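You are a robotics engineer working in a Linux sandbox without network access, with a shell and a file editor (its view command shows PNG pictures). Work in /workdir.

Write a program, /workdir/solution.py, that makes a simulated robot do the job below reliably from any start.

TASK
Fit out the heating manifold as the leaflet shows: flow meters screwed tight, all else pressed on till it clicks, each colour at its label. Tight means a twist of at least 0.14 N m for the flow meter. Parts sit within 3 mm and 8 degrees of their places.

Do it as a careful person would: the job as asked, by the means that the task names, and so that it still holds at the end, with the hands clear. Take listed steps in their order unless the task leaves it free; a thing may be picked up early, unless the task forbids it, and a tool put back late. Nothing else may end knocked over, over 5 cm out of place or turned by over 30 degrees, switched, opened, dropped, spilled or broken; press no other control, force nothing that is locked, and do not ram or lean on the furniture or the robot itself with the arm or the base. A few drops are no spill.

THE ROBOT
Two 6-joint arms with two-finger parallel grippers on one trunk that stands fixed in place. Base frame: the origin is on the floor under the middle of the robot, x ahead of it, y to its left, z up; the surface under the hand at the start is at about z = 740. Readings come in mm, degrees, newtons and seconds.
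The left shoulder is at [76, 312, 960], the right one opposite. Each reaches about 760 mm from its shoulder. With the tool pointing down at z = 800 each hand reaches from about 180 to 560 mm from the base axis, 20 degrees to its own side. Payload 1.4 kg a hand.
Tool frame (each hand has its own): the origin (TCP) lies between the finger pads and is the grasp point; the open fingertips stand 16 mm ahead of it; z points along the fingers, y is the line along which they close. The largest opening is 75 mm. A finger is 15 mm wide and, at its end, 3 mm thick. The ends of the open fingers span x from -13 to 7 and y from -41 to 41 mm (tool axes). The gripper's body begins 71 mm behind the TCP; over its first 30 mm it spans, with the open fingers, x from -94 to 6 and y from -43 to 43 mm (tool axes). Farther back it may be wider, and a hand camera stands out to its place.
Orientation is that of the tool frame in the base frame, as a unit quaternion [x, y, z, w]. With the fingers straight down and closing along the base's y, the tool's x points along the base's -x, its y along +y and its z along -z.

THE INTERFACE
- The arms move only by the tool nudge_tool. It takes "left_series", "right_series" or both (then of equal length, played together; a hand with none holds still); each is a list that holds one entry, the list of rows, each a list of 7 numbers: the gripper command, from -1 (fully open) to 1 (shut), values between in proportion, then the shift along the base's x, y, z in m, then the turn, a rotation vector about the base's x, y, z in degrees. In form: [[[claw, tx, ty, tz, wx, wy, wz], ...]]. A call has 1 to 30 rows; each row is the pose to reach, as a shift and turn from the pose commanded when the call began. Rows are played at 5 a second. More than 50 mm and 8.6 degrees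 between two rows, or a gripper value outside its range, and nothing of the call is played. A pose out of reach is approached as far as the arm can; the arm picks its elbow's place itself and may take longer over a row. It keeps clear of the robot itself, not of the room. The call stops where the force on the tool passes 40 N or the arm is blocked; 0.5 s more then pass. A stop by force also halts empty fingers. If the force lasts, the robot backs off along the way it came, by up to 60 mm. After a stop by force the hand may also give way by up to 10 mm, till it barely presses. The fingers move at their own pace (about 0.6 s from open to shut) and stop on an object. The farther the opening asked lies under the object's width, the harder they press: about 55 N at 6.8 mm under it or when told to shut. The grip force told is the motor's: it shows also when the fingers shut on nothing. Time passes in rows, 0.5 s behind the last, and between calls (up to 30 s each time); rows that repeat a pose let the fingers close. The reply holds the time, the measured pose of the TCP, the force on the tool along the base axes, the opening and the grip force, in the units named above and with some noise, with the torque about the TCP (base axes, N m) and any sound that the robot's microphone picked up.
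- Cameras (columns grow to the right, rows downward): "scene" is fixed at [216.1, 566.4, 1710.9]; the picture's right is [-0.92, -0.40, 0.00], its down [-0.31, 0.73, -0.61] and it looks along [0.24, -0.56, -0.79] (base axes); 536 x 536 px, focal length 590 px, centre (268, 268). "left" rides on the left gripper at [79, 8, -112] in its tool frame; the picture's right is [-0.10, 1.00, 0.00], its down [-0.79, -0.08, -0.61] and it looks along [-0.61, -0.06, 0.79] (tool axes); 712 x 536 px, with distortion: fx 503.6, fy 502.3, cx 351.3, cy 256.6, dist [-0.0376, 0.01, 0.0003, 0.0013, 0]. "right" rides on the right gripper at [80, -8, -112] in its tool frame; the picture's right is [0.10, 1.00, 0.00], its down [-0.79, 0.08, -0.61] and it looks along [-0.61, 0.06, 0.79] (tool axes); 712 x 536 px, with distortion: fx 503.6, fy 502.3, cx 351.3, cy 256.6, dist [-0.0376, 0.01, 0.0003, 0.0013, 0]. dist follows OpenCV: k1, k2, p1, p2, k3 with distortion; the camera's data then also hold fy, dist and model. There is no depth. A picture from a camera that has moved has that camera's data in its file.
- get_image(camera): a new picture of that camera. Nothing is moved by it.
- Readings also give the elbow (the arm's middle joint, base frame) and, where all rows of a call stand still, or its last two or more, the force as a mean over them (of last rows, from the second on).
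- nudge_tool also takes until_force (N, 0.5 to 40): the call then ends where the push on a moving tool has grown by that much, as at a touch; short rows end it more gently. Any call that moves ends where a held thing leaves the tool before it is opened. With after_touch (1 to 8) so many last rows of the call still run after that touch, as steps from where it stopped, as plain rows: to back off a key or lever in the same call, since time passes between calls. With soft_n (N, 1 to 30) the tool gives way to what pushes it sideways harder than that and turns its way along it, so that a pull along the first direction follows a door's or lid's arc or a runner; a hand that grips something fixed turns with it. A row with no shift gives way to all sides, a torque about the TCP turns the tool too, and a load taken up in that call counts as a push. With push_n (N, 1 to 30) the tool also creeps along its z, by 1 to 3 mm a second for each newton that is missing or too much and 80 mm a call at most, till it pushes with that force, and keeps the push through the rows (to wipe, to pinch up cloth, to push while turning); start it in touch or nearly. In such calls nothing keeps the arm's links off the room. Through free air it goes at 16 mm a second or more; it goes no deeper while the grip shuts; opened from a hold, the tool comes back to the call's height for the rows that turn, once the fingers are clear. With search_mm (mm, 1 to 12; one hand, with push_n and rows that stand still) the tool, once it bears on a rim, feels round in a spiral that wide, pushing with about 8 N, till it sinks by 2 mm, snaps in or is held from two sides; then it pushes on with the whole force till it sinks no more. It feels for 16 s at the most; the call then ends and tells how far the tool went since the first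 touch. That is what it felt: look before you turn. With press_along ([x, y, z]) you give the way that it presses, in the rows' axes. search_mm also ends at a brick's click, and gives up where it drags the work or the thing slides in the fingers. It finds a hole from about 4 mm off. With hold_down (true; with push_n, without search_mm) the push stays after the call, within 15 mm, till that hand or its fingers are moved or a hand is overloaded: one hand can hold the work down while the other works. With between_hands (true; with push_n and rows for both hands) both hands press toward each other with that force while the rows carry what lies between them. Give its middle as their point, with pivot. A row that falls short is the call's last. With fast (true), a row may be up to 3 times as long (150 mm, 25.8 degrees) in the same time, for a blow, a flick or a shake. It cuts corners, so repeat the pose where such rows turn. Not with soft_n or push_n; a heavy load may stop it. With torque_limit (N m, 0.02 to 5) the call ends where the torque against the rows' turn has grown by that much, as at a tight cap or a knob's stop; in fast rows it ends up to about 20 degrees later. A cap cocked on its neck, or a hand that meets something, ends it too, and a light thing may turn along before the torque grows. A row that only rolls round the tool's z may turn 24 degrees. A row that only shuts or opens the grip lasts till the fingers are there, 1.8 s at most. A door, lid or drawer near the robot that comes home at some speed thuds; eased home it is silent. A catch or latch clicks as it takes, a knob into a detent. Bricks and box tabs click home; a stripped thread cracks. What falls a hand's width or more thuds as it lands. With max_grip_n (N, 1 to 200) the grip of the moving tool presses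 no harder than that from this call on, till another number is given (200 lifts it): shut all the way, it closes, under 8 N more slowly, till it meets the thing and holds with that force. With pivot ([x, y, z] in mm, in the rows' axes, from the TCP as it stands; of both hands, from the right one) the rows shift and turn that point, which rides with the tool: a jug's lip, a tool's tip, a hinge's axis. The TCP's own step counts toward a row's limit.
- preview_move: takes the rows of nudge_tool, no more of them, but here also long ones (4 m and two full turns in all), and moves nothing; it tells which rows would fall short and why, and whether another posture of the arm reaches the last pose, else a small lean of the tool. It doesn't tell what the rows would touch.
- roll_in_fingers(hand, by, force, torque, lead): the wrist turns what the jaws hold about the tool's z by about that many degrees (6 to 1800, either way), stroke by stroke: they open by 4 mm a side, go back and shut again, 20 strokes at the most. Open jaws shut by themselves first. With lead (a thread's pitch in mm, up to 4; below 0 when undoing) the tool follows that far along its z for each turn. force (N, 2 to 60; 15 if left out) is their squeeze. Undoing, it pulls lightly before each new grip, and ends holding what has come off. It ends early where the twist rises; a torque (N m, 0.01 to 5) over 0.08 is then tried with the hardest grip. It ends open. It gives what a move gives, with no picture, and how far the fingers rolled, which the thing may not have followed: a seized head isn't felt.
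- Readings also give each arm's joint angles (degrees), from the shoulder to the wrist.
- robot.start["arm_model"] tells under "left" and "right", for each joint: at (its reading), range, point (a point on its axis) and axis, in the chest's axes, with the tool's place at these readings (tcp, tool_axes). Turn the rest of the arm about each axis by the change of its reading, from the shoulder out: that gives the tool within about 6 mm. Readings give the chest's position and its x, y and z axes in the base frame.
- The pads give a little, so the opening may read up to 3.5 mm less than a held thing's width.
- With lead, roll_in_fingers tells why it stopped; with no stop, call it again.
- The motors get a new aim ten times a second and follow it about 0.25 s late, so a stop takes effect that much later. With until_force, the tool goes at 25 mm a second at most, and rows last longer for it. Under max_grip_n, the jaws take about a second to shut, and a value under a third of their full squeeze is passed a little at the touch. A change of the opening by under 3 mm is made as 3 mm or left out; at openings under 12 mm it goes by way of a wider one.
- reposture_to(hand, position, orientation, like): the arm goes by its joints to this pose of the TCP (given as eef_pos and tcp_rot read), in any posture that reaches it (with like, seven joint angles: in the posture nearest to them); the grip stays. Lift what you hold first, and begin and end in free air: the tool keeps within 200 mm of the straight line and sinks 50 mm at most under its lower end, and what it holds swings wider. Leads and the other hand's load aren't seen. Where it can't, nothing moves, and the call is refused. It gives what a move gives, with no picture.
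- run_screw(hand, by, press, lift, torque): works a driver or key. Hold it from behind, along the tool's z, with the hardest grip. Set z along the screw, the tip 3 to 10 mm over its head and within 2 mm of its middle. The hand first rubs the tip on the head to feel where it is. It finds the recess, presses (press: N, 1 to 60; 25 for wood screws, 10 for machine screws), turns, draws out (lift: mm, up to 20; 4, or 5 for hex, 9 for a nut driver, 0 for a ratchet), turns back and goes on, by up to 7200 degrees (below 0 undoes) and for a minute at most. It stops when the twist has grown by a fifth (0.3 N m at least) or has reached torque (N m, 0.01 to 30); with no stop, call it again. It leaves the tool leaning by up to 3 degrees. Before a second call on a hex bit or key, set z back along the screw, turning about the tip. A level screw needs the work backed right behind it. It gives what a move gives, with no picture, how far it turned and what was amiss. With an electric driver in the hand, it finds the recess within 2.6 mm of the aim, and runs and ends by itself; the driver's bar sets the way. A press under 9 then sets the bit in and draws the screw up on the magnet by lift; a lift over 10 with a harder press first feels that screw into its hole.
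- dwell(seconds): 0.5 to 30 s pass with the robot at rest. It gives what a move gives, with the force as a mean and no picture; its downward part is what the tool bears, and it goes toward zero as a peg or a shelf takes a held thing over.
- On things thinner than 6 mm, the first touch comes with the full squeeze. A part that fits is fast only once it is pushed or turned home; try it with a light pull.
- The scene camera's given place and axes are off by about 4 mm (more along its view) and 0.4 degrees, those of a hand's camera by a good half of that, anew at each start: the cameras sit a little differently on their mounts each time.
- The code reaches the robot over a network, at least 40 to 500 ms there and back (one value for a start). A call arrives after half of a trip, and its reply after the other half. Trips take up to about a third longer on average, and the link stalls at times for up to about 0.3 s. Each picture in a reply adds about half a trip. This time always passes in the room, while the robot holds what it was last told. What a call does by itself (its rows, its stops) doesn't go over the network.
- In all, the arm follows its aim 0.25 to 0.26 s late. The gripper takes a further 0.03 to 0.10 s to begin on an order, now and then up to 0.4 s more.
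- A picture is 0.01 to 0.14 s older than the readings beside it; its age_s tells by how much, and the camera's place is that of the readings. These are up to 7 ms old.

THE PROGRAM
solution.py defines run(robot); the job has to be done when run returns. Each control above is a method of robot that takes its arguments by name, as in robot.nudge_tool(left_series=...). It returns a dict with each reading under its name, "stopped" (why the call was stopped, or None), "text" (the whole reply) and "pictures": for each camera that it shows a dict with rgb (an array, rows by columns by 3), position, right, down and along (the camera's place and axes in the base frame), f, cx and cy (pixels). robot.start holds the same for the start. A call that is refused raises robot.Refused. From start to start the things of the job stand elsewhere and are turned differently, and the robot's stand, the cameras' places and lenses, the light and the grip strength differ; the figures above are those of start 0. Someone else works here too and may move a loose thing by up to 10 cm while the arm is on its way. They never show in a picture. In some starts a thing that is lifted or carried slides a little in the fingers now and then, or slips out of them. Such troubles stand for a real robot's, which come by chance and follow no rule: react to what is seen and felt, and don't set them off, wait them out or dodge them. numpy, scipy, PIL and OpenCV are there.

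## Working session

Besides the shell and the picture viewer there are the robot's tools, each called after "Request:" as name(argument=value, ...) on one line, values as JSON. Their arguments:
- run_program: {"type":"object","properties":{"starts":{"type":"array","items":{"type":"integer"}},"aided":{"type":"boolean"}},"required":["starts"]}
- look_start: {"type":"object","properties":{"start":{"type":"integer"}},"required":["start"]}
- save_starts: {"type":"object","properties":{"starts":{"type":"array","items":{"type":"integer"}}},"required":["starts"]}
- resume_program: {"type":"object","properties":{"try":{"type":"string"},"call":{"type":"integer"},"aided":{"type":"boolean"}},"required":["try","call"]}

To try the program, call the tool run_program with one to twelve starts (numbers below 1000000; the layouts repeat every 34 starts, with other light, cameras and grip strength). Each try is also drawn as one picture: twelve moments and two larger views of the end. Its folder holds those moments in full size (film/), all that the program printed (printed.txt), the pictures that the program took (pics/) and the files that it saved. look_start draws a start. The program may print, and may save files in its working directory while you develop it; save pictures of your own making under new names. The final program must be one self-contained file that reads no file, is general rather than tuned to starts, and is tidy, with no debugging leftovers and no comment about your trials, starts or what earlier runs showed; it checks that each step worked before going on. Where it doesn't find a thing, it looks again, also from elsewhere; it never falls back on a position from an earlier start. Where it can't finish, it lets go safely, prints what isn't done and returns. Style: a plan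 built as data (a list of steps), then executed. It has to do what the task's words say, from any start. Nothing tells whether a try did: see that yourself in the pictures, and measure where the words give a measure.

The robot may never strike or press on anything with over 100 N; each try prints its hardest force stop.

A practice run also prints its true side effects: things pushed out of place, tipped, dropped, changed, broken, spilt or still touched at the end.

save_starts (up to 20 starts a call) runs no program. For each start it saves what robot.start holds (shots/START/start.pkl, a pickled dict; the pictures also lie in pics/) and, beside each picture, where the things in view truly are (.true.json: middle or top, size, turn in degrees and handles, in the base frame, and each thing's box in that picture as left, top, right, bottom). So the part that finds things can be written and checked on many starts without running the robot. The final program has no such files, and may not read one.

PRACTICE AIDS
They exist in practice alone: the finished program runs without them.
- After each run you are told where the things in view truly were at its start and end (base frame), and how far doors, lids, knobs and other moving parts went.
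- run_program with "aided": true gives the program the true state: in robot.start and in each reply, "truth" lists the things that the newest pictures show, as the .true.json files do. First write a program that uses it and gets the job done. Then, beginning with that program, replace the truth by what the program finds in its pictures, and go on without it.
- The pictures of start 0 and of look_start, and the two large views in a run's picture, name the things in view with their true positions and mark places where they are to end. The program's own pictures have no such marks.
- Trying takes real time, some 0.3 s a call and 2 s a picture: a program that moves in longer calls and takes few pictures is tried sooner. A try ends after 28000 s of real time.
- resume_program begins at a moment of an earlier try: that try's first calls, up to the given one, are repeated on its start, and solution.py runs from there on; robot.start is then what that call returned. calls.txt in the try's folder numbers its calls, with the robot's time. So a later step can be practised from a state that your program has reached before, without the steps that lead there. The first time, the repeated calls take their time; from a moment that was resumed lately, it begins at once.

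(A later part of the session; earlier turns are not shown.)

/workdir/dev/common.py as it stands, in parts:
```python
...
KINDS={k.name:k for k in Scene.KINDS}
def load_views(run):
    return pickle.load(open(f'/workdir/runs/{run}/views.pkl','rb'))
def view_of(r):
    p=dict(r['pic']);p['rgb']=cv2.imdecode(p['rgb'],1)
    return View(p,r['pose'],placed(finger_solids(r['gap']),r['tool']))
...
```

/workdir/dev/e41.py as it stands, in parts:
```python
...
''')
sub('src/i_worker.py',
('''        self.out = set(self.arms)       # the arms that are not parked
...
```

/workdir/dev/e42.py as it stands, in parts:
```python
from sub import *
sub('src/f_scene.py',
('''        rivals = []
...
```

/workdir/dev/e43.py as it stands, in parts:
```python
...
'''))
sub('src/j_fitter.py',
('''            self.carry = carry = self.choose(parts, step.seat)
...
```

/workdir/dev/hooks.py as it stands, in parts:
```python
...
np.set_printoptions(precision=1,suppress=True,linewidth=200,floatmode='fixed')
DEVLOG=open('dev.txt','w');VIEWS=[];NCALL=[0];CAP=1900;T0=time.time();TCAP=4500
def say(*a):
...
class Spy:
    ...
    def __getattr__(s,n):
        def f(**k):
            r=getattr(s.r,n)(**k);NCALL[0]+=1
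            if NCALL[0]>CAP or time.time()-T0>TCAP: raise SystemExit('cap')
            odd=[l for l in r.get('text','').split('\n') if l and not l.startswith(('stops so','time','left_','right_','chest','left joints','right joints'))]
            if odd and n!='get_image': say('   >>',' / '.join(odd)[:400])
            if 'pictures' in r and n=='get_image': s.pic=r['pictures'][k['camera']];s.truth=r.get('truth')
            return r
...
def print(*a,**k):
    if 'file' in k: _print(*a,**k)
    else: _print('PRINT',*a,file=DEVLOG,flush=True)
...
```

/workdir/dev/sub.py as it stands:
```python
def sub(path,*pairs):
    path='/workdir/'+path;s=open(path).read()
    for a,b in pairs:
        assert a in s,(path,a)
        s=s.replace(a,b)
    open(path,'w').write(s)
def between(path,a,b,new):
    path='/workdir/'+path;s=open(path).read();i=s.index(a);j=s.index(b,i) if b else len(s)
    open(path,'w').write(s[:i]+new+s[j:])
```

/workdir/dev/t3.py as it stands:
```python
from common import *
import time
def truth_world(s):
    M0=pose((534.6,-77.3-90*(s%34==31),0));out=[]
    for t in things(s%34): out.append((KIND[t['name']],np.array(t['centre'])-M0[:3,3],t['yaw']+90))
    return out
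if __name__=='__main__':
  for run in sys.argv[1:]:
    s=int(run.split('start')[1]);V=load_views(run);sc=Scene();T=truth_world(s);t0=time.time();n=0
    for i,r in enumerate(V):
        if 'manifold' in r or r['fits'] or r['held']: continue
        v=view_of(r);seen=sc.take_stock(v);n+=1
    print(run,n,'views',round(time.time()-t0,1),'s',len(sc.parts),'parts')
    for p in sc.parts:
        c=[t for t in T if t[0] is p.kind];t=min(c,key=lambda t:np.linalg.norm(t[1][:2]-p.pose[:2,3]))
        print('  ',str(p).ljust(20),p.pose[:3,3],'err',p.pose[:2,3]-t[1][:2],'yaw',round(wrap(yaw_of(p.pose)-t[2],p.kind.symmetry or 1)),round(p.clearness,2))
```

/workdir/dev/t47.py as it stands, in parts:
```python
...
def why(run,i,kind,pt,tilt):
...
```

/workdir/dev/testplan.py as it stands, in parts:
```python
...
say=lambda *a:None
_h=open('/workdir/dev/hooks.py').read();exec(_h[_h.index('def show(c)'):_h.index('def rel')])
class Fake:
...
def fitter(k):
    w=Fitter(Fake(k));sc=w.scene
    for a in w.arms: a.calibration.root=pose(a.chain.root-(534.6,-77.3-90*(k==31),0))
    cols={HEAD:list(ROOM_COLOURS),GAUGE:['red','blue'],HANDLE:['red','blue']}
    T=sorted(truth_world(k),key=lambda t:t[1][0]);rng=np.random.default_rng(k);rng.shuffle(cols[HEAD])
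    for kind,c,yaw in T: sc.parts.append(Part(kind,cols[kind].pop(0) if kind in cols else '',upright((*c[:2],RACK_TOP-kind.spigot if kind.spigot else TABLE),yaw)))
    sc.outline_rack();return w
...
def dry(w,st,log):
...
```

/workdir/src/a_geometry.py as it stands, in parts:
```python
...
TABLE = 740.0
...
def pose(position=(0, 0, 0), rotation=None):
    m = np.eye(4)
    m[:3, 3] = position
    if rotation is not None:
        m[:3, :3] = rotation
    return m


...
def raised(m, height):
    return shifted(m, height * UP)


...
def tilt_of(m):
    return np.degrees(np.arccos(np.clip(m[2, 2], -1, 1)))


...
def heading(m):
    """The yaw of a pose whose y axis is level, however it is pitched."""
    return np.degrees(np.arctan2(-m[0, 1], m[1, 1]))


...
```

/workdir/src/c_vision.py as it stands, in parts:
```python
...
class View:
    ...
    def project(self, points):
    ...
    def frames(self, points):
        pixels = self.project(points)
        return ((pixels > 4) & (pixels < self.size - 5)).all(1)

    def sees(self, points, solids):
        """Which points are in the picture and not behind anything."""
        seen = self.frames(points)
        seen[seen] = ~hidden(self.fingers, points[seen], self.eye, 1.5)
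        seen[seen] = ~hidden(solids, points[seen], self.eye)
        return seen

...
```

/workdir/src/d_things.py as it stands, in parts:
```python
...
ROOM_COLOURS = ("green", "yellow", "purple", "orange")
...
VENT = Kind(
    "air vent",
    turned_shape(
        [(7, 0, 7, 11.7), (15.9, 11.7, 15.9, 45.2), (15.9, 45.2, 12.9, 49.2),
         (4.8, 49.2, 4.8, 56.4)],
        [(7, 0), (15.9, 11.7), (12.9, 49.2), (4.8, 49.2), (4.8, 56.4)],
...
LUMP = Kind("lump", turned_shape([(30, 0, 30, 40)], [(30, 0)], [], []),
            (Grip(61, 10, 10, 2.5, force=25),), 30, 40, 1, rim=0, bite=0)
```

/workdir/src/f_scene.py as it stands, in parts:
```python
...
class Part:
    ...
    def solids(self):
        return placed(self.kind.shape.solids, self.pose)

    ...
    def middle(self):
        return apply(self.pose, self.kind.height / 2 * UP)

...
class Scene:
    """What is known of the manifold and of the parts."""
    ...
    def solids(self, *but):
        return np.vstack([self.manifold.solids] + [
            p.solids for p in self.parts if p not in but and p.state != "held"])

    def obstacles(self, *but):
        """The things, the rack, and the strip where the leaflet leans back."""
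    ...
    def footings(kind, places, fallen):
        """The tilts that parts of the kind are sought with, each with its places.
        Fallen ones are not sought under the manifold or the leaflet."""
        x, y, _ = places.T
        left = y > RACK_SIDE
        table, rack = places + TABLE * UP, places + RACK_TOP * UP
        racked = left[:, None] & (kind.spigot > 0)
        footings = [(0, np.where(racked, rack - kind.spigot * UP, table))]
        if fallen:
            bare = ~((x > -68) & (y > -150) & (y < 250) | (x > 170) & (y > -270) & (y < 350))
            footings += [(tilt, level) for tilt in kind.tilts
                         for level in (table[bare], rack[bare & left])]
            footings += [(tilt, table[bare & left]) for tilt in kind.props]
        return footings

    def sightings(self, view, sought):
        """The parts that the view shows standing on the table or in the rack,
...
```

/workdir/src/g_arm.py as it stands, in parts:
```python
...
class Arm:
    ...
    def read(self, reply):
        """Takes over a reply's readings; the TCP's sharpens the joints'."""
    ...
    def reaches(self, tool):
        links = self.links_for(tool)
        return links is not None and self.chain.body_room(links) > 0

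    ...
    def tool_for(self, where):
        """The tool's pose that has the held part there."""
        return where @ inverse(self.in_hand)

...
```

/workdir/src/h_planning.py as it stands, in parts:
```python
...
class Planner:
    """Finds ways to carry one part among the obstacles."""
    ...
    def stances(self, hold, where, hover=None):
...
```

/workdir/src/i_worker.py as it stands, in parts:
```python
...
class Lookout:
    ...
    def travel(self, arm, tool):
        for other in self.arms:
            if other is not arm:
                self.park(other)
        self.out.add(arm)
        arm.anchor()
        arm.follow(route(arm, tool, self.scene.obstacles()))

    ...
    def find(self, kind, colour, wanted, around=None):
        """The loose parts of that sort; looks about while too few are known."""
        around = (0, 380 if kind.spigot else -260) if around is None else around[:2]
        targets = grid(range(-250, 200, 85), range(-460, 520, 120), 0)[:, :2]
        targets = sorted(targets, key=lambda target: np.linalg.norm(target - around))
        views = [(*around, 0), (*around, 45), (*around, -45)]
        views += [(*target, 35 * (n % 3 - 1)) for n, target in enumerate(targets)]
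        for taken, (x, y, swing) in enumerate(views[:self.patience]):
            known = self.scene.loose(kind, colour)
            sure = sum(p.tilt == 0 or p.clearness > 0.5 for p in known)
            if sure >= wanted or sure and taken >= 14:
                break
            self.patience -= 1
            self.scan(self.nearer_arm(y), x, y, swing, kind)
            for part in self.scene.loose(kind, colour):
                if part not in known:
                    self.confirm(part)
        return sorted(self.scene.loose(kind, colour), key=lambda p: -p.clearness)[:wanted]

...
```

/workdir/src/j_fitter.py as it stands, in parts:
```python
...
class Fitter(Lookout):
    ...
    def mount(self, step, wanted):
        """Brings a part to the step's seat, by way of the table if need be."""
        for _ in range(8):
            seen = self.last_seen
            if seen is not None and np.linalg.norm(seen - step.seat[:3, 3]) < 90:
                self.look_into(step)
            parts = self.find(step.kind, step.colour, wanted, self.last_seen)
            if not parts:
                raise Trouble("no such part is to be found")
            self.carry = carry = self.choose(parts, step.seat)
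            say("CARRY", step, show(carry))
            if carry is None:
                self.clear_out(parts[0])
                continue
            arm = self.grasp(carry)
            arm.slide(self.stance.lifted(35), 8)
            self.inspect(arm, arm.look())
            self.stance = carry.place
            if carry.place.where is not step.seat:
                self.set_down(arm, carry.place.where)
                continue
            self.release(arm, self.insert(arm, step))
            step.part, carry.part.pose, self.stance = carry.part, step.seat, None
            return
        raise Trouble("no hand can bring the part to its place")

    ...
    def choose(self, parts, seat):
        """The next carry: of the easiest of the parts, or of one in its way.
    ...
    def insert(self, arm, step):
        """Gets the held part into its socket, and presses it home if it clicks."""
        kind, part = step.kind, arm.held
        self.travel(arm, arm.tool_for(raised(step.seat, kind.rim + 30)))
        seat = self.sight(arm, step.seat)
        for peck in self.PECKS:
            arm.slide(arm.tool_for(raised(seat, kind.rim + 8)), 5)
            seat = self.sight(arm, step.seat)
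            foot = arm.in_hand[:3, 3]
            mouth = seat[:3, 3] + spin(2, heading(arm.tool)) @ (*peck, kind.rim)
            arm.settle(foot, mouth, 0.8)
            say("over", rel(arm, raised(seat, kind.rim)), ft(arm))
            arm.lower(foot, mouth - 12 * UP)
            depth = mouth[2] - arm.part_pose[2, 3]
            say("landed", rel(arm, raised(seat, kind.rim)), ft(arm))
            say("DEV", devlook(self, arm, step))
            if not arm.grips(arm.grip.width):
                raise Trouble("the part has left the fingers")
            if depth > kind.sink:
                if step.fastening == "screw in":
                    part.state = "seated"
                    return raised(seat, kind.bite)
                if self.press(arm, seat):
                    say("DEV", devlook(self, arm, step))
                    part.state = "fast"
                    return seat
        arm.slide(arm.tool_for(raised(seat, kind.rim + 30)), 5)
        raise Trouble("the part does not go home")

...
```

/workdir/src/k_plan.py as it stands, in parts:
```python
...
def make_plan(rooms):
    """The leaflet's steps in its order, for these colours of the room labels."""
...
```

View /workdir/runs/035_start257/film.png

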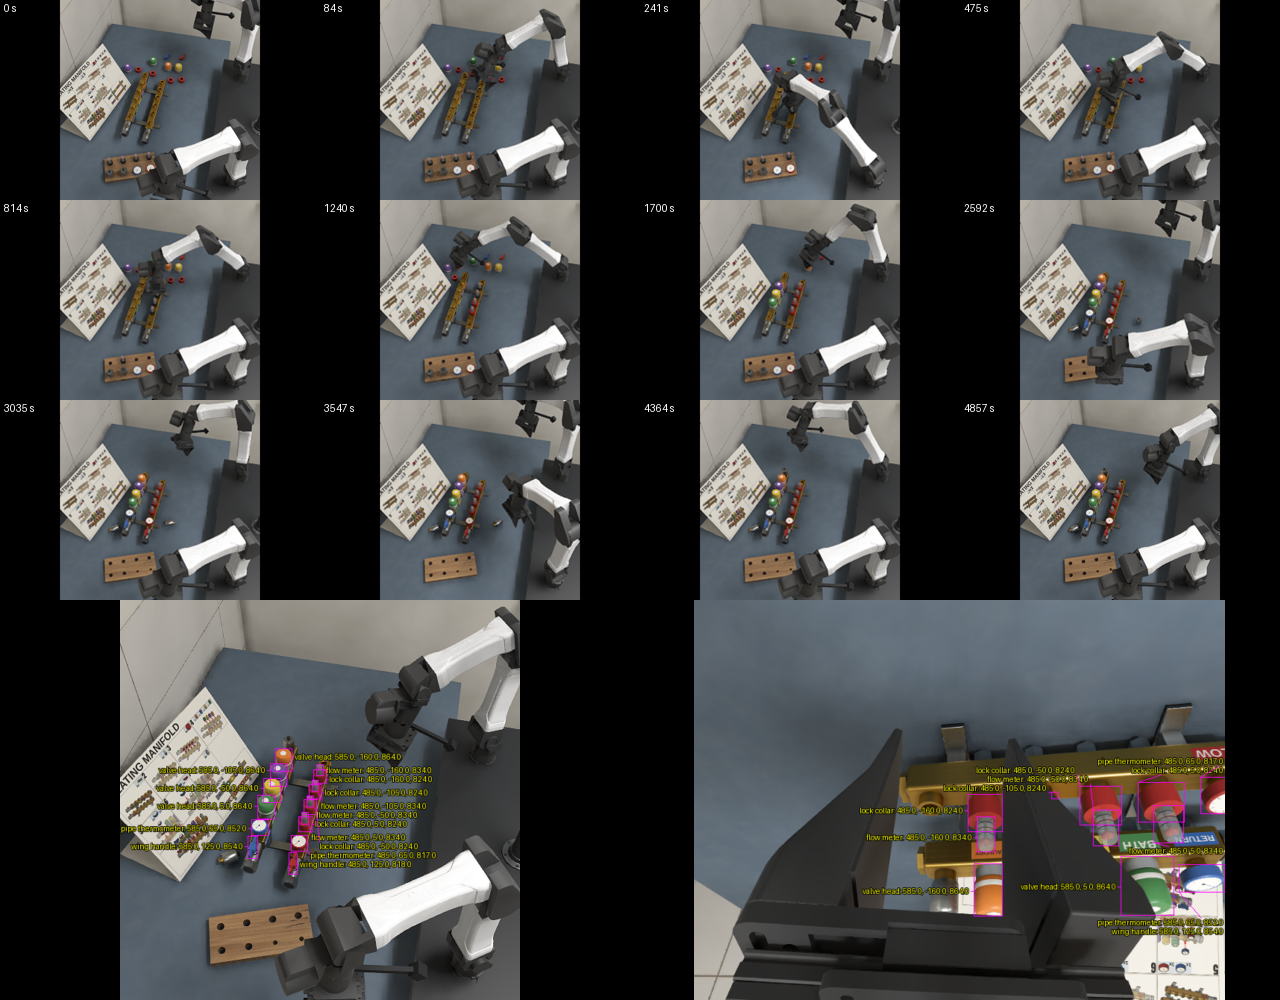

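```bash
cd /workdir/dev; cat t46.py; cat t47.py; cat show.py | head -30; cat log.sh; ./log.sh 035_start248 366 392 170
```

```text
from common import *
import time
def where(run,pt,a,b):
    V=load_views(run)
    for i,r in enumerate(V):
        if a<=r['call']<=b:
            v=view_of(r);u=v.project(np.array([pt],float))[0]
            if v.frames(np.array([pt],float))[0] and v.sees(np.array([pt],float),NOTHING)[0]: print(i,r['side'][0],u.round(),round(np.linalg.norm(v.eye-pt)),end=' | ')
    print()
np.set_printoptions(precision=0)
where('032_start147',(-281,286,752),90,230);where('032_start141',(48,-253,756),950,1030)
from common import *
np.set_printoptions(precision=2)
def why(run,i,kind,pt,tilt):
    r=load_views(run)[i];sc=Scene();sc.parts=[Part(KINDS[k],c,p,s) for k,c,p,s in r['parts'] if s!='held'];v=view_of(r)
    print(run[-3:],i,'known',[(str(p),p.tilt) for p in sc.parts if np.linalg.norm(p.middle[:2]-pt)<30],end=' ')
    places=grid(np.arange(-21,22,3.5)+pt[0],np.arange(-21,22,3.5)+pt[1],TABLE);others=sc.solids(*[p for p in sc.parts if p.state=='loose']);G=sc.candidates(v,kind,tilt,places,others);print(len(G),'guesses')
    oth=np.vstack([others,[[(0,0,1,0.5-TABLE)]*FACES]]);out=[]
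    for g in G:
        f=sc.best_fit(v,kind,g,oth);sh=v.shown_colours(kind.shape,f.pose,oth);e=sc.examine(v,kind,g,others)
        out.append((f.support,f'   {apply(f.pose,(0,0,kind.height/2)).round()} tilt {tilt_of(f.pose):.0f} head {heading(f.pose):.0f} sup {f.support:.2f} n {f.count}/{len(v.trace(kind.shape,f.pose)[0])} {[(k,round(float(a),2),b) for k,(a,b) in sh.items()]} {e and round(e.clearness,2)}'))
    for o in sorted(out)[::-1][:2]: print(o[1])
if __name__=='__main__':
    why('032_start147',28,GAUGE,(-281,286),180)
    for i in (189,190,191,193,194,195): why('032_start141',i,VENT,(48,-253),90)
# python dev/show.py run:idx,idx ... [-s scale] [-n]
from common import *
ims=[];scale=.6;plain='-n' in sys.argv
if '-s' in sys.argv: scale=float(sys.argv[sys.argv.index('-s')+1])
for a in sys.argv[1:]:
    if ':' not in a: continue
    run,idx=a.split(':');V=load_views(run)
    for i in map(int,idx.split(',')):
        r=V[i];v=view_of(r);items=[(KINDS[k].shape,p) for k,c,p,s in r['parts'] if s!='held']
        if r['held']: items.append((KINDS[r['held'][0]].shape,r['tool']@r['held'][1],(255,255,0)))
        items+=[(KINDS[k].shape,p,(255,0,255)) for k,p in r['fits']]
        ims.append(label(draw(v,[] if plain else items,scale),f'{run[-7:]} {i}'))
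sheet(ims,max(1,int(1500/712/scale)))
#!/bin/bash
# compact view of a dev log: log.sh run from to
awk -F'[][]' -v a=$2 -v b=$3 '$2>=a && $2<=b' /workdir/runs/$1/dev.txt | grep -v "\] turn \|DEV $\|\] strip" | sed 's/ F \[.*gap/ gap/; s/ t [0-9.]*//; s/  */ /g' | cut -c1-${4:-150}
[372] DONE screw in the flow meter at circuit 3
[372] CARRY screw in the flow meter at circuit 4 flow meter [-109.0 353.0 747.0] t0 l g25/21 lean 38 -0>-60 w -19.5 to [-50.0 -82.5] t0
[377] pick 42 flow meter [-0.7 0.4 1.0 0.0 0.0 0.0] 0.93 
[379] pick 43 flow meter [-0.4 -0.1 0.1 0.0 0.0 0.0] 1.03 
[384] at [-0.7 -0.1 -0.6 0.0 -0.3 -0.0] gap 39.4 grip 0.1
[385] shut [-0.8 -0.3 -0.6 0.1 -0.3 -0.0] gap 25.0 grip 52.6
[387] held 44 [ 0.7 -0.1 0.1 0.0 -2.5 0.0] 0.64 77 tilt 2.96 
[388] TROUBLE screw in the flow meter at circuit 4 the left arm cannot reach that far
[391] held 45 [ 0.7 -0.2 0.2 -0.2 -0.4 -0.0] 0.7 77 tilt 0.98 
```

```bash
cd /workdir/dev; ./log.sh 035_start261 86 200 150 | grep -v DEV | cut -c1-150 | awk 'NR<14 || NR%2==0' | head -50
```

```text
[86] >> head pan, tilt: [-6.1, 47.9]
[86] at [-0.3 -0.6 -0.7 0.0 -0.2 -0.1] gap 38.9 grip 0.0
[87] >> head pan, tilt: [-6.1, 47.9]
[87] shut [-0.2 -0.5 -0.6 0.0 -0.3 -0.1] gap 24.4 grip 53.9
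[88] >> head pan, tilt: [-6.1, 47.9]
[89] held 26 [-0.8 0.7 0.8 0.6 -0.8 -0.0] 0.62 63 tilt 0.64 
[90] >> head pan, tilt: [-6.1, 47.9]
[91] >> head pan, tilt: [-6.1, 47.9]
[92] held 27 [ 0.1 -0.1 0.0 -0.3 -0.7 -0.0] 0.65 63 tilt 1.27 
[93] >> head pan, tilt: [-6.1, 47.9]
[94] held 28 [-0.6 -0.1 0.1 -0.4 -0.2 -0.0] 0.64 63 tilt 0.87 
[95] >> head pan, tilt: [-6.1, 47.9]
[96] >> head pan, tilt: [-6.1, 47.9]
[97] >> head pan, tilt: [-6.1, 47.9]
[98] >> head pan, tilt: [-6.1, 47.9]
[99] >> head pan, tilt: [-6.1, 47.9]
[101] >> head pan, tilt: [-6.1, 47.9]
[102] >> head pan, tilt: [-6.1, 47.9]
[104] >> head pan, tilt: [-6.1, 47.9]
[106] >> head pan, tilt: [-6.1, 47.9]
[108] >> head pan, tilt: [-6.1, 47.9]
[110] >> head pan, tilt: [-6.1, 47.9]
[112] >> head pan, tilt: [-6.1, 47.9]
[114] >> head pan, tilt: [-6.1, 47.9]
[116] >> head pan, tilt: [-6.1, 47.9]
[118] >> head pan, tilt: [-6.1, 47.9]
[120] >> head pan, tilt: [-6.1, 47.9]
[122] >> head pan, tilt: [-6.1, 47.9]
[124] >> head pan, tilt: [-6.1, 47.9]
[126] >> head pan, tilt: [-6.1, 47.9]
[128] >> head pan, tilt: [-6.1, 47.9]
[130] >> head pan, tilt: [-6.1, 47.9]
[132] >> head pan, tilt: [-6.1, 47.9]
[134] >> head pan, tilt: [-6.1, 47.9]
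[136] >> head pan, tilt: [-6.1, 47.9]
[138] >> head pan, tilt: [-6.1, 47.9]
[140] >> head pan, tilt: [-6.1, 47.9]
[142] >> head pan, tilt: [-6.1, 47.9]
[144] >> head pan, tilt: [-6.1, 47.9]
[146] >> head pan, tilt: [-6.1, 47.9]
[148] >> head pan, tilt: [-6.1, 47.9]
[150] >> head pan, tilt: [-6.1, 47.9]
[152] >> head pan, tilt: [-6.1, 47.9]
[154] >> head pan, tilt: [-6.1, 47.9]
[156] >> head pan, tilt: [-6.1, 47.9]
[158] >> head pan, tilt: [-6.1, 47.9]
[160] >> head pan, tilt: [-6.1, 47.9]
[162] >> head pan, tilt: [-6.1, 47.9]
[164] >> head pan, tilt: [-6.1, 47.9]
[166] >> head pan, tilt: [-6.1, 47.9]
```

```bash
cd /workdir/dev; sed -i "s/('stops so','time',/('head pan','stops so','time',/" hooks.py; sed -i 's/grep -v "\\] turn /grep -v "head pan\\|\\] turn /' log.sh; grep -v "head pan\|DEV $" ../runs/035_start261/dev.txt | awk -F'[][]' '$2>=94 && $2<=232' | sed 's/  */ /g; s/ F \[.*\] T/ T/; s/ t [0-9.]*$//' | cut -c1-120 | awk '!/\] turn/ || (++n%3==0) || /turn 1[01]/'
```

```text
[94] held 28 [-0.6 -0.1 0.1 -0.4 -0.2 -0.0] 0.64 63 tilt 0.87 
[97] over [-0.4 -0.2 -0.3 -0.5 0.3 -0.2] T [ 0 -1 1] gap 24.4 grip 53.8
[98] landed [-0.8 1.5 -3.7 -0.2 0.6 -0.1] T [-2 0 3] gap 24.1 grip 53.9
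[101] TURN right 22 27 [np.float64(114.68884172243804)]
[107] view 29 right manifold [-4.9 -2.6 -2.3 -0.3 -0.2 0.0]
[131] turn 468.0 0.09 [-1.4 -1.8 -7.7 -0.1 1.5 0.2] T [ 0 11 9] gap 24.8 grip 13.6
[153] turn 816.0 0.02 [-1.5 -2.6 -4.8 -0.6 0.4 1.0] T [ 5 -14 2] gap 24.8 grip 15.2
[156] turn 924.0 0.04 [-2.6 -1.8 -5.4 0.1 1.4 0.5] T [ 2 12 4] gap 24.8 grip 14.9
[167] turn 1008.0 0.0 [-2.7 -2.8 -2.1 -0.4 0.4 0.2] T [-4 10 0] gap 24.8 grip 16.0
[168] turn 1044.0 0.06 [-3.7 -1.7 -2.7 -0.3 0.8 0.5] T [5 6 6] gap 24.8 grip 16.1
[169] turn 1080.0 0.18 [-3.6 -1.2 -2.6 -0.3 1.1 1.5] T [ 3 2 18] gap 24.4 grip 14.5
[170] turn 1092.0 0.27 [-2.9 -1.1 -2.9 -0.5 1.0 1.8] T [-3 6 27] gap 24.4 grip 14.6
[180] TROUBLE screw in the flow meter at circuit 1 the meter does not get tight
[180] TURN right 18 25 [np.float64(108.84806981795984)]
[183] view 30 right manifold None
[187] turn 1128.0 0.35 [-0.2 -1.5 -2.9 -0.4 0.1 2.5] T [-7 0 35] gap 25.2 grip 16.3
[191] DONE screw in the flow meter at circuit 1
[191] CARRY screw in the flow meter at circuit 2 flow meter [-34.0 325.0 747.0] t0 l g25/21 lean 26 -8>-45 w -11.5 to [-
[196] pick 31 flow meter [-0.4 2.4 1.6 0.0 0.0 0.0] 1.08 
[198] pick 32 flow meter [-0.4 0.4 -0.1 0.0 0.0 0.0] 1.09 
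[204] at [-0.3 0.7 0.7 0.4 -0.5 0.1] T [-4 1 0] gap 39.2 grip 0.1
[205] shut [-0.5 -0.4 0.7 0.5 -0.5 -0.0] T [ 3 -2 1] gap 24.1 grip 53.7
[207] held 33 [ 0.4 0.8 1.0 -0.1 -2.2 -0.0] 0.54 67 tilt 1.73 
[210] held 34 [-0.1 -0.0 -0.4 0.0 -0.0 0.0] 0.65 67 tilt 0.69 
[212] held 35 [ 0.3 -0.1 -0.2 0.0 0.5 -0.0] 0.66 67 tilt 0.99 
[217] over [ 0.8 -3.3 7.1 -0.5 -0.1 -0.7] T [ 2 -1 0] gap 24.1 grip 54.2
[218] landed [-0.5 -0.6 -0.2 0.1 0.7 -0.6] T [ 3 0 -3] gap 24.1 grip 53.7
[220] view 36 left manifold [-1.3 -1.1 0.1 0.0 0.0 -0.2]
[220] held 36 [ 0.4 0.0 -0.2 -0.1 -0.4 0.0] 0.57 67 tilt 0.44 
[222] over [ 0.4 -1.1 5.6 -0.8 -0.3 0.0] T [ 1 -4 0] gap 24.1 grip 53.9
[223] landed [-1.3 0.3 -4.6 0.1 0.5 0.0] T [-13 -17 0] gap 24.1 grip 53.5
[226] TURN right 18 22 [np.float64(109.59119716245385)]
```

```bash
cd /workdir/dev; cat common.py | head -50; ls ../runs/035_start257 ../runs/035_start257/film; ./log.sh 035_start257 1005 1022 160; python - <<'E'
from common import *
V=load_views('035_start257')
for pt,a,b in (((125,190,756),1020,1900),((-168,75,756),1144,1410)):
    n=0
    for i,r in enumerate(V):
        if a<=r['call']<=b:
            v=view_of(r);P=np.array([pt],float);sc=Scene()
            if v.sees(P,sc.solids())[0] and n<14: n+=1;print(i,r['side'][0],v.project(P)[0].round().astype(int),round(np.linalg.norm(v.eye-pt)),end=' | ')
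    print()
E
```

```text
import sys,os,json,glob,pickle
sys.path.insert(0,'/workdir')
for f in sorted(glob.glob('/workdir/src/*.py')): exec(compile(open(f).read(),f,'exec'))
np.set_printoptions(precision=2,suppress=True,linewidth=190,floatmode='fixed')
def things(s):
    T={}
    for f in glob.glob(f'/workdir/shots/{s}/pics/*.true.json'):
        for t in json.load(open(f))['things']: T[(t['name'],*t['centre'])]=t
    T=list(T.values())
    M=sorted([t for t in T if t['name']=='flow meter'],key=lambda t:t['centre'][0])
    if len(M)==4:
        T=[t for t in T if t['name']!='air vent']
        for m in M[2:]: T.append(dict(name='air vent',centre=list(np.array(m['centre'])+spin(2,m['yaw'])@[-61,0,-2]),yaw=m['yaw'],foot_top_z=[747,804]))
    return T
def draw(view,items,scale=1,others=None):
    im=np.clip(view.rgb,0,255).astype(np.uint8)[...,::-1].copy()
    if scale!=1: im=cv2.resize(im,None,fx=scale,fy=scale,interpolation=cv2.INTER_CUBIC)
    for shape,where,*col in items:
        for u in view.trace(shape,where,np.zeros((0,FACES,4)) if others is None else others)[1]: cv2.circle(im,tuple((((u+.5)*scale-.5)*16).astype(int)),10 if scale==1 else 18,col[0] if col else (0,255,0),-1,cv2.LINE_AA,4)
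    return im
def crop(view,items,centre,half=42,size=300,others=None):
    u=view.project(np.array([centre],float))[0];h=half*503/np.linalg.norm(centre-view.eye);s=size/2/h
    A=np.array([[-s,0,size/2+s*u[0]],[0,-s,size/2+s*u[1]]])
    im=cv2.warpAffine(np.clip(view.rgb,0,255).astype(np.uint8)[...,::-1].copy(),A,(size,size),flags=cv2.INTER_CUBIC)
    for shape,where,*col in items:
        for p in view.trace(shape,where,np.zeros((0,FACES,4)) if others is None else others)[1]: cv2.circle(im,tuple(((A[:,:2]@p+A[:,2])*16).astype(int)),14,col[0] if col else (0,255,0),-1,cv2.LINE_AA,4)
    return im
def sheet(ims,cols,path='/workdir/tmp/a.png'):
    ims=list(ims);ims+=[np.zeros_like(ims[0])]*(-len(ims)%cols)
    cv2.imwrite(path,np.vstack([np.hstack(ims[i:i+cols]) for i in range(0,len(ims),cols)]))
def true_views(s):
    L=pickle.load(open(f'/workdir/runs/005_start{s}/log.pkl','rb'));B=pickle.load(open(f'/workdir/tmp/true_005_start{s}.pkl','rb'))
    for i,l in enumerate(L):
        if B['good'][i]<90: continue
        side=l['side'];p=l['pic'];C=pose(B['C'][i],B['R'][i]);mount=inverse(Chain(side).tool(np.delete(l['r'][side+'_joint angles'],2)))@pose(p['position'],np.c_[p['right'],p['down'],p['along']])
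        yield i,l,C,placed(finger_solids(75),C@inverse(mount))
NOTHING=np.zeros((0,FACES,4))
KIND={'flow meter':METER,'lock collar':COLLAR,'valve head':HEAD,'pipe thermometer':GAUGE,'wing handle':HANDLE,'air vent':VENT}
M0S={0:pose((534.6,-77.3,0)),1:pose((533.8,-79,0)),3:pose((535,-77,0))}
def calibrated_views(s):
    """views of dataset s in the world of my own calibration; also the world->base transform guess"""
    f=f'/workdir/tmp/calviews{s}.pkl';D=list(true_views(s))
    if not os.path.exists(f):
        sc=Scene();out={}
        for side,order in(('left',[28,26,25,18,10,30,24,35,4,23,16]),('right',[56,57,55,64,67,80,81,53,79,58,62])):
            cal=Calibration(Chain(side));c=cal.chain;R={}
            for i,l,C,F in D:
                if l['side']!=side: continue
                p=l['pic'];q=np.delete(l['r'][side+'_joint angles'],2);R[i]=(q,cal.terms(q,q-l['cmd']),inverse(c.tool(q))@pose(p['position'],np.c_[p['right'],p['down'],p['along']])),p
            for i in order:
../runs/035_start257:
calls.txt
dev.txt
film
film.png
pics
plays.pkl
printed.txt
solution.py
views.pkl

../runs/035_start257/film:
00_0s.png
01_84s.png
02_241s.png
03_475s.png
04_814s.png
05_1240s.png
06_1700s.png
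07_2592s.png
08_3035s.png
09_3547s.png
10_4364s.png
11_4857s.png
[1007] DONE press on the red wing handle at the flow bar
[1007] CARRY press on the air vent at the return bar air vent [ 4.0 408.0 746.0] t0 l g32/33 lean 10 7>-45 w -7.4 to [-185.0 70.0] t0
[1010] pick 148 air vent [ 1.0 -0.2 0.7 0.0 0.0 0.0] 0.89 
[1012] pick 149 air vent [-0.6 0.6 0.3 0.0 0.0 0.0] 1.02 
[1014] at [ 1.0 -0.2 -0.4 -0.3 -0.2 0.2] gap 45.2 grip 0.1
[1015] shut [ 1.0 -0.3 -0.4 -0.3 -0.2 0.2] gap 30.4 grip 56.1
[1017] held 150 [ 1.2 -0.3 -0.2 -0.1 -0.8 -0.0] 0.67 77 tilt 0.32 
[1019] >> stopped in row 11 (left hand): the held thing left the tool; the commanded pose is now the measured one
[1020] TROUBLE press on the air vent at the return bar the left arm was stopped: stopped in row 11 (left hand): the held thing left the tool; the commanded pose
160 l [211 231] 469 | 172 l [214 231] 468 | 175 l [131 309] 563 | 176 l [23 44] 364 | 182 l [235  73] 368 | 207 l [560  93] 368 | 228 l [230 121] 360 | 237 l [130 312] 563 | 238 l [23 47] 363 | 240 l [ 81 256] 538 | 249 l [417 359] 435 | 250 l [422 383] 416 | 262 l [562  83] 370 | 292 l [330 298] 504 | 
186 l [388 111] 348 | 187 l [294 111] 263 | 188 l [308  62] 249 | 189 l [288  84] 257 | 190 l [370 126] 353 | 194 l [385  91] 339 | 195 r [423 102] 348 | 196 l [294 154] 369 | 197 r [241 160] 387 | 198 l [458 177] 394 | 199 r [488  37] 328 | 201 r [624  65] 366 | 203 l [52 65] 368 | 204 l [366 306] 469 | 
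```

```bash
cd /workdir/dev; python show.py 035_start257:176,207,186,187 -n -s 0.8; ./log.sh 035_start257 1144 1412 120 | head -8;  python - <<'E'
from t47 import *
for i in (186,187,188,189,195): why('035_start257',i,VENT,(-168,75),90)
E
```

```text
[1144] TROUBLE press on the air vent at the return bar the right arm was stopped: stopped in row 6 (right hand): the hel
[1407] CARRY press on the air vent at the return bar air vent [-168.0 75.0 755.0] t90 l g32/39 lean 112 16>-135 w -14.6 
[1412] pick 249 air vent [ 0.5 3.5 0.6 0.0 -0.0 -0.7] 0.74 
257 186 known [] 56 guesses
   [-141.00   85.00  756.00] tilt 88 head 15 sup 0.48 n 120/120 [(0, 0.71, 'tan'), (1, 0.94, 'brass')] 0.41
   [-141.00   85.00  756.00] tilt 90 head 14 sup 0.44 n 120/120 [(0, 0.71, 'tan'), (1, 1.0, 'brass')] 0.38
257 187 known [('air vent', 90)] 17 guesses
   [-144.00   97.00  755.00] tilt 90 head 15 sup 0.26 n 109/109 [(0, 0.54, 'metal'), (1, 0.08, 'brass'), (2, 1.0, 'black')] None
   [-142.00   81.00  756.00] tilt 90 head 103 sup 0.17 n 119/119 [(0, 0.8, 'metal'), (2, 1.0, 'black')] None
257 188 known [('air vent', 90)] 82 guesses
   [-139.00   86.00  755.00] tilt 87 head 14 sup 0.45 n 114/116 [(0, 0.8, 'tan'), (1, 1.0, 'brass')] 0.53
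   [-142.00   91.00  757.00] tilt 90 head 27 sup 0.26 n 116/116 [(0, 0.68, 'metal'), (1, 0.9, 'brass')] None
257 189 known [] 67 guesses
   [-142.00   91.00  756.00] tilt 90 head 27 sup 0.35 n 123/123 [(0, 0.78, 'metal'), (1, 0.9, 'brass'), (2, 0.94, 'black')] 0.41
   [-144.00   82.00  756.00] tilt 90 head 168 sup 0.18 n 123/123 [(0, 0.93, 'metal'), (2, 1.0, 'black')] None
257 195 known [('air vent', 90)] 76 guesses
   [-138.00   87.00  755.00] tilt 87 head 14 sup 0.66 n 108/111 [(0, 0.76, 'tan'), (1, 0.89, 'brass')] 0.54
   [-138.00   87.00  755.00] tilt 87 head 14 sup 0.66 n 108/111 [(0, 0.76, 'tan'), (1, 0.89, 'brass')] 0.54
```

View /workdir/tmp/a.png

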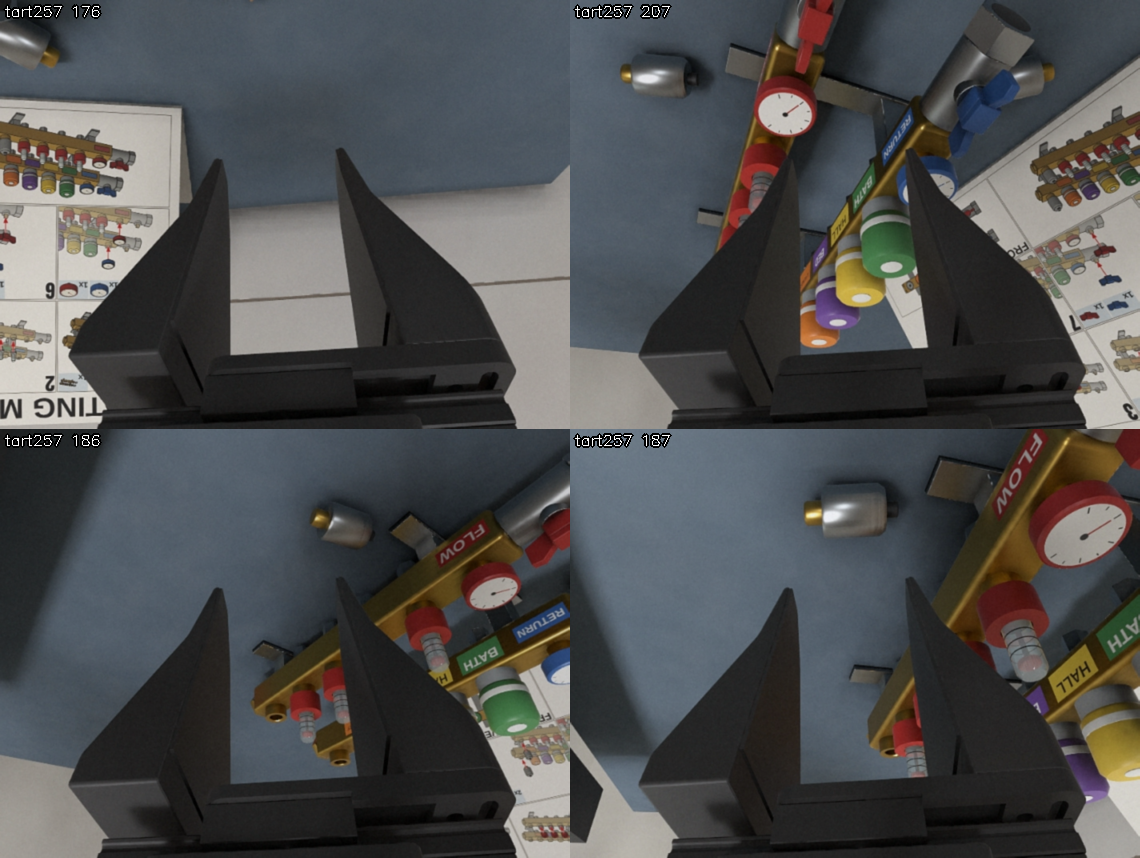

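```bash
cd /workdir/dev; cat > t50.py <<'E'
import sys
src=open('testplan.py').read().split("def dry")[0];exec(src)
w=fitter(19);sc=w.scene;plan=make_plan(list(ROOM_COLOURS))
sc.parts=[Part(s.kind,s.colour,s.seat,'fast') for s in plan[:int(sys.argv[1])]]
O=sc.obstacles()
def ok(x,y):
    for g in (0,4):
        lump=Part(LUMP,'',pose((x,y,TABLE)));P=Planner(w.arms,lump,O+(0,0,0,g))
        S=sorted((s for h in P.holds for s in P.stances(h,lump.pose)),key=lambda s:-s.promise)
        if not S: return ' '
        if any(s.worth>-np.inf for s in S): return '#' if g==0 else '+'
    return '.'
ys=range(330,-260,-30)
print('     ',''.join('%-3d'%(abs(y)//10) for y in ys))
for x in range(180,-130,-30): print('%4d '%x,'  '.join(ok(x,y) for y in ys),flush=True)
E
time timeout 550 python t50.py 16
```

```text
      33 30 27 24 21 18 15 12 9  6  3  0  3  6  9  12 15 18 21 24 
 180  #  #  #  #  +  .  .  .  .  .  .  .  .  .  .  +  #  #  #  #
 150  #  #  #  #  #  +  .  .  .  .  .  .  .  +  +  #  #  #  #  #
 120  #  #  #  #  +  .  .  .  .  .  .  .  .  .  .  +  #  #  #  #
  90  #  #  #  .  .  .  .  .  .  .  .  .  .  .  .  .  .  .  #  #
  60  +  #  #  #  +  .  .  .  .  .  .  .  .  .  .  .  #  #  #  #
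  30  .  #  #  #  .  .  .  .  .  .  .  .  .  .  .  .  .  #  #  #
   0  .  #  #  +  .  .  .  .  .  .  .  .  .  .  .  .  .  +  #  #
 -30  .  .  #  +  +  +  .  .  .  .  .  .  .  .  .  .  .  +  #  #
 -60  .  .  #  #  #  #  #  #  +  +  +  .  +  +  #  +  #  #  #  #
 -90  .  .  #  #  #  #  #  #  #  #  #  #  #  #  #  #  #  #  #  #
-120  .  #  #  #  #  #  #  #  #  #  #  #  #  #  #  #  #  #  #  #
real	6m3.692s
user	5m53.624s
sys	0m5.377s
```

```bash
cd /workdir/dev; python - <<'E'
from sub import *
sub('src/f_scene.py',('''        Fallen ones are not sought under the manifold or the leaflet."""''','''        Fallen ones are not sought amid the manifold, where no hand fits, or on the leaflet."""'''),
('(x > -68) & (y > -150) & (y < 250) |','(x > -68) & (y > -120) & (y < 165) |'))
E
cat > t51.py <<'E'
from common import *
import time
np.set_printoptions(precision=0)
run,kind,a,b=sys.argv[1],KINDS[sys.argv[2]],int(sys.argv[3]),int(sys.argv[4]);V=load_views(run);t=time.time()
for i in range(a,b):
    r=V[i];sc=Scene();sc.parts=[Part(KINDS[k],c,p,s) for k,c,p,s in r['parts'] if s!='held'];v=view_of(r)
    if not v.frames(np.array([(0,200,750),(100,200,750),(0,-140,750),(100,-140,750.)])).any(): continue
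    print(i,[(p.kind.name[:5],*p.middle.round().astype(int).tolist(),round(tilt_of(p.pose)),round(float(p.clearness),2)) for p in sc.sightings(v,kind) if p.middle[0]>-80],end=' ',flush=True)
print(time.time()-t)
E
timeout 550 python t51.py 035_start257 'air vent' 151 245 | sed 's/ [0-9]* \[\]//g'
```

```text
151 [] 156 [('air v', 62, 432, 775, 0, 0.45)] 160 [('air v', 62, 431, 775, 0, 0.56)] 228 [('air v', 127, 188, 757, 90, 0.38)] 240 [('air v', 128, 183, 755, 90, 0.25)] 495.40959429740906
```

```bash
cd /workdir/dev; cat > t52.py <<'E'
src=open('testplan.py').read().split("if __name__")[0].split("\nfor k in")[0];exec(src)
V=load_views('035_start257');r=V[228];w=fitter(19);sc=w.scene
sc.parts=[Part(KINDS[k],c,p,s) for k,c,p,s in r['parts'] if s=='fast'];p=[p for p in sc.sightings(view_of(r),VENT) if p.middle[0]>0][0];sc.parts.append(p)
print(p.middle,heading(p.pose));dry(w,make_plan(list(ROOM_COLOURS))[17],print)
E
time timeout 550 python t52.py 2>&1 | tail -12 | cut -c1-200; sed -n 30,50p testplan.py | cut -c1-220
```

```text
[126.70 187.60 757.21] -142.4056523899106
  LUMP lump [127.00 188.00 741.00] t0 l g61/10 lean 34 -0>-38 steep w -31.7 to [-150.00  120.00] t0 21s
   air vent [-127.00  137.00  756.00] t90 r g32/33 lean -38 38>128 w -14.9 to [-185.00   70.00] t0 5s 
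   air vent [-185.00   70.00  740.00] t0 r g32/33 lean 10 45>15 w -2.7 to [ -50.00 -137.50] t0 1s 
        p=c.part;b=c.place.where;arm=c.pick.hold.arm;bad=''
        put(arm,Arm.PARKED);arm.opening=arm.gap=c.pick.hold.grip.width+14
        try:
            R=route(arm,c.pick.before(60),sc.obstacles());m=room(arm,map(arm.tool_at,R),sc.obstacles());arm.held=p;p.state='held';arm.in_hand=inverse(c.place.tool)@b;arm.opening=0;arm.gap=c.pick.hold.grip.width;put(arm,a
            R=route(arm,arm.tool_for(raised(b,st.kind.rim+30 if b is st.seat else 20)),sc.obstacles());m=min(m,room(arm,map(arm.tool_at,R),sc.obstacles()))
            if m<3: bad=f'TIGHT {m:.0f}'
        except Trouble as e: bad=f'ROUTE {e} {arm.held}'
        log('  ',show(c),f'{time.time()-t:.0f}s',bad)
        arm.held=None;p.state='loose';p.pose=b
        if b is st.seat: p.state='fast';return
    log('  LOOP',st);p.pose,p.state=st.seat,'fast'
if __name__=='__main__':
  for k in map(int,sys.argv[1:]):
    w=fitter(k);print('layout',k)
    for st in make_plan(ROOM_COLOURS): dry(w,st,lambda *a:print(k,*a,flush=True))
real	0m34.508s
user	0m32.775s
sys	0m0.353s
```

```bash
cd /workdir/dev; python - <<'E'
from sub import *
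sub('src/i_worker.py',('''sum(p.tilt == 0 or p.clearness > 0.5 for p in known)''','''sum(p.tilt == 0 or p.clearness > 0.5 - 0.01 * taken for p in known)'''))
sub('src/j_fitter.py',('''        self.travel(arm, arm.tool_for(raised(step.seat, kind.rim + 30)))
''','''        over = arm.tool_for(raised(step.seat, kind.rim + 30))
        self.travel(arm, over if arm.reaches(over) else raised(self.stance.tool, kind.rim + 30))
'''),('''            self.carry = carry = self.choose(parts, step.seat)
''','''            wanted = len(parts)
            self.carry = carry = self.choose(parts, step.seat)
'''))
sub('dev/hooks.py',('CAP=1900','CAP=2400'),('TCAP=4500','TCAP=6000'))
E
cd ..; ./mk.sh hooks.py full.py
```

```text
(no output)
```

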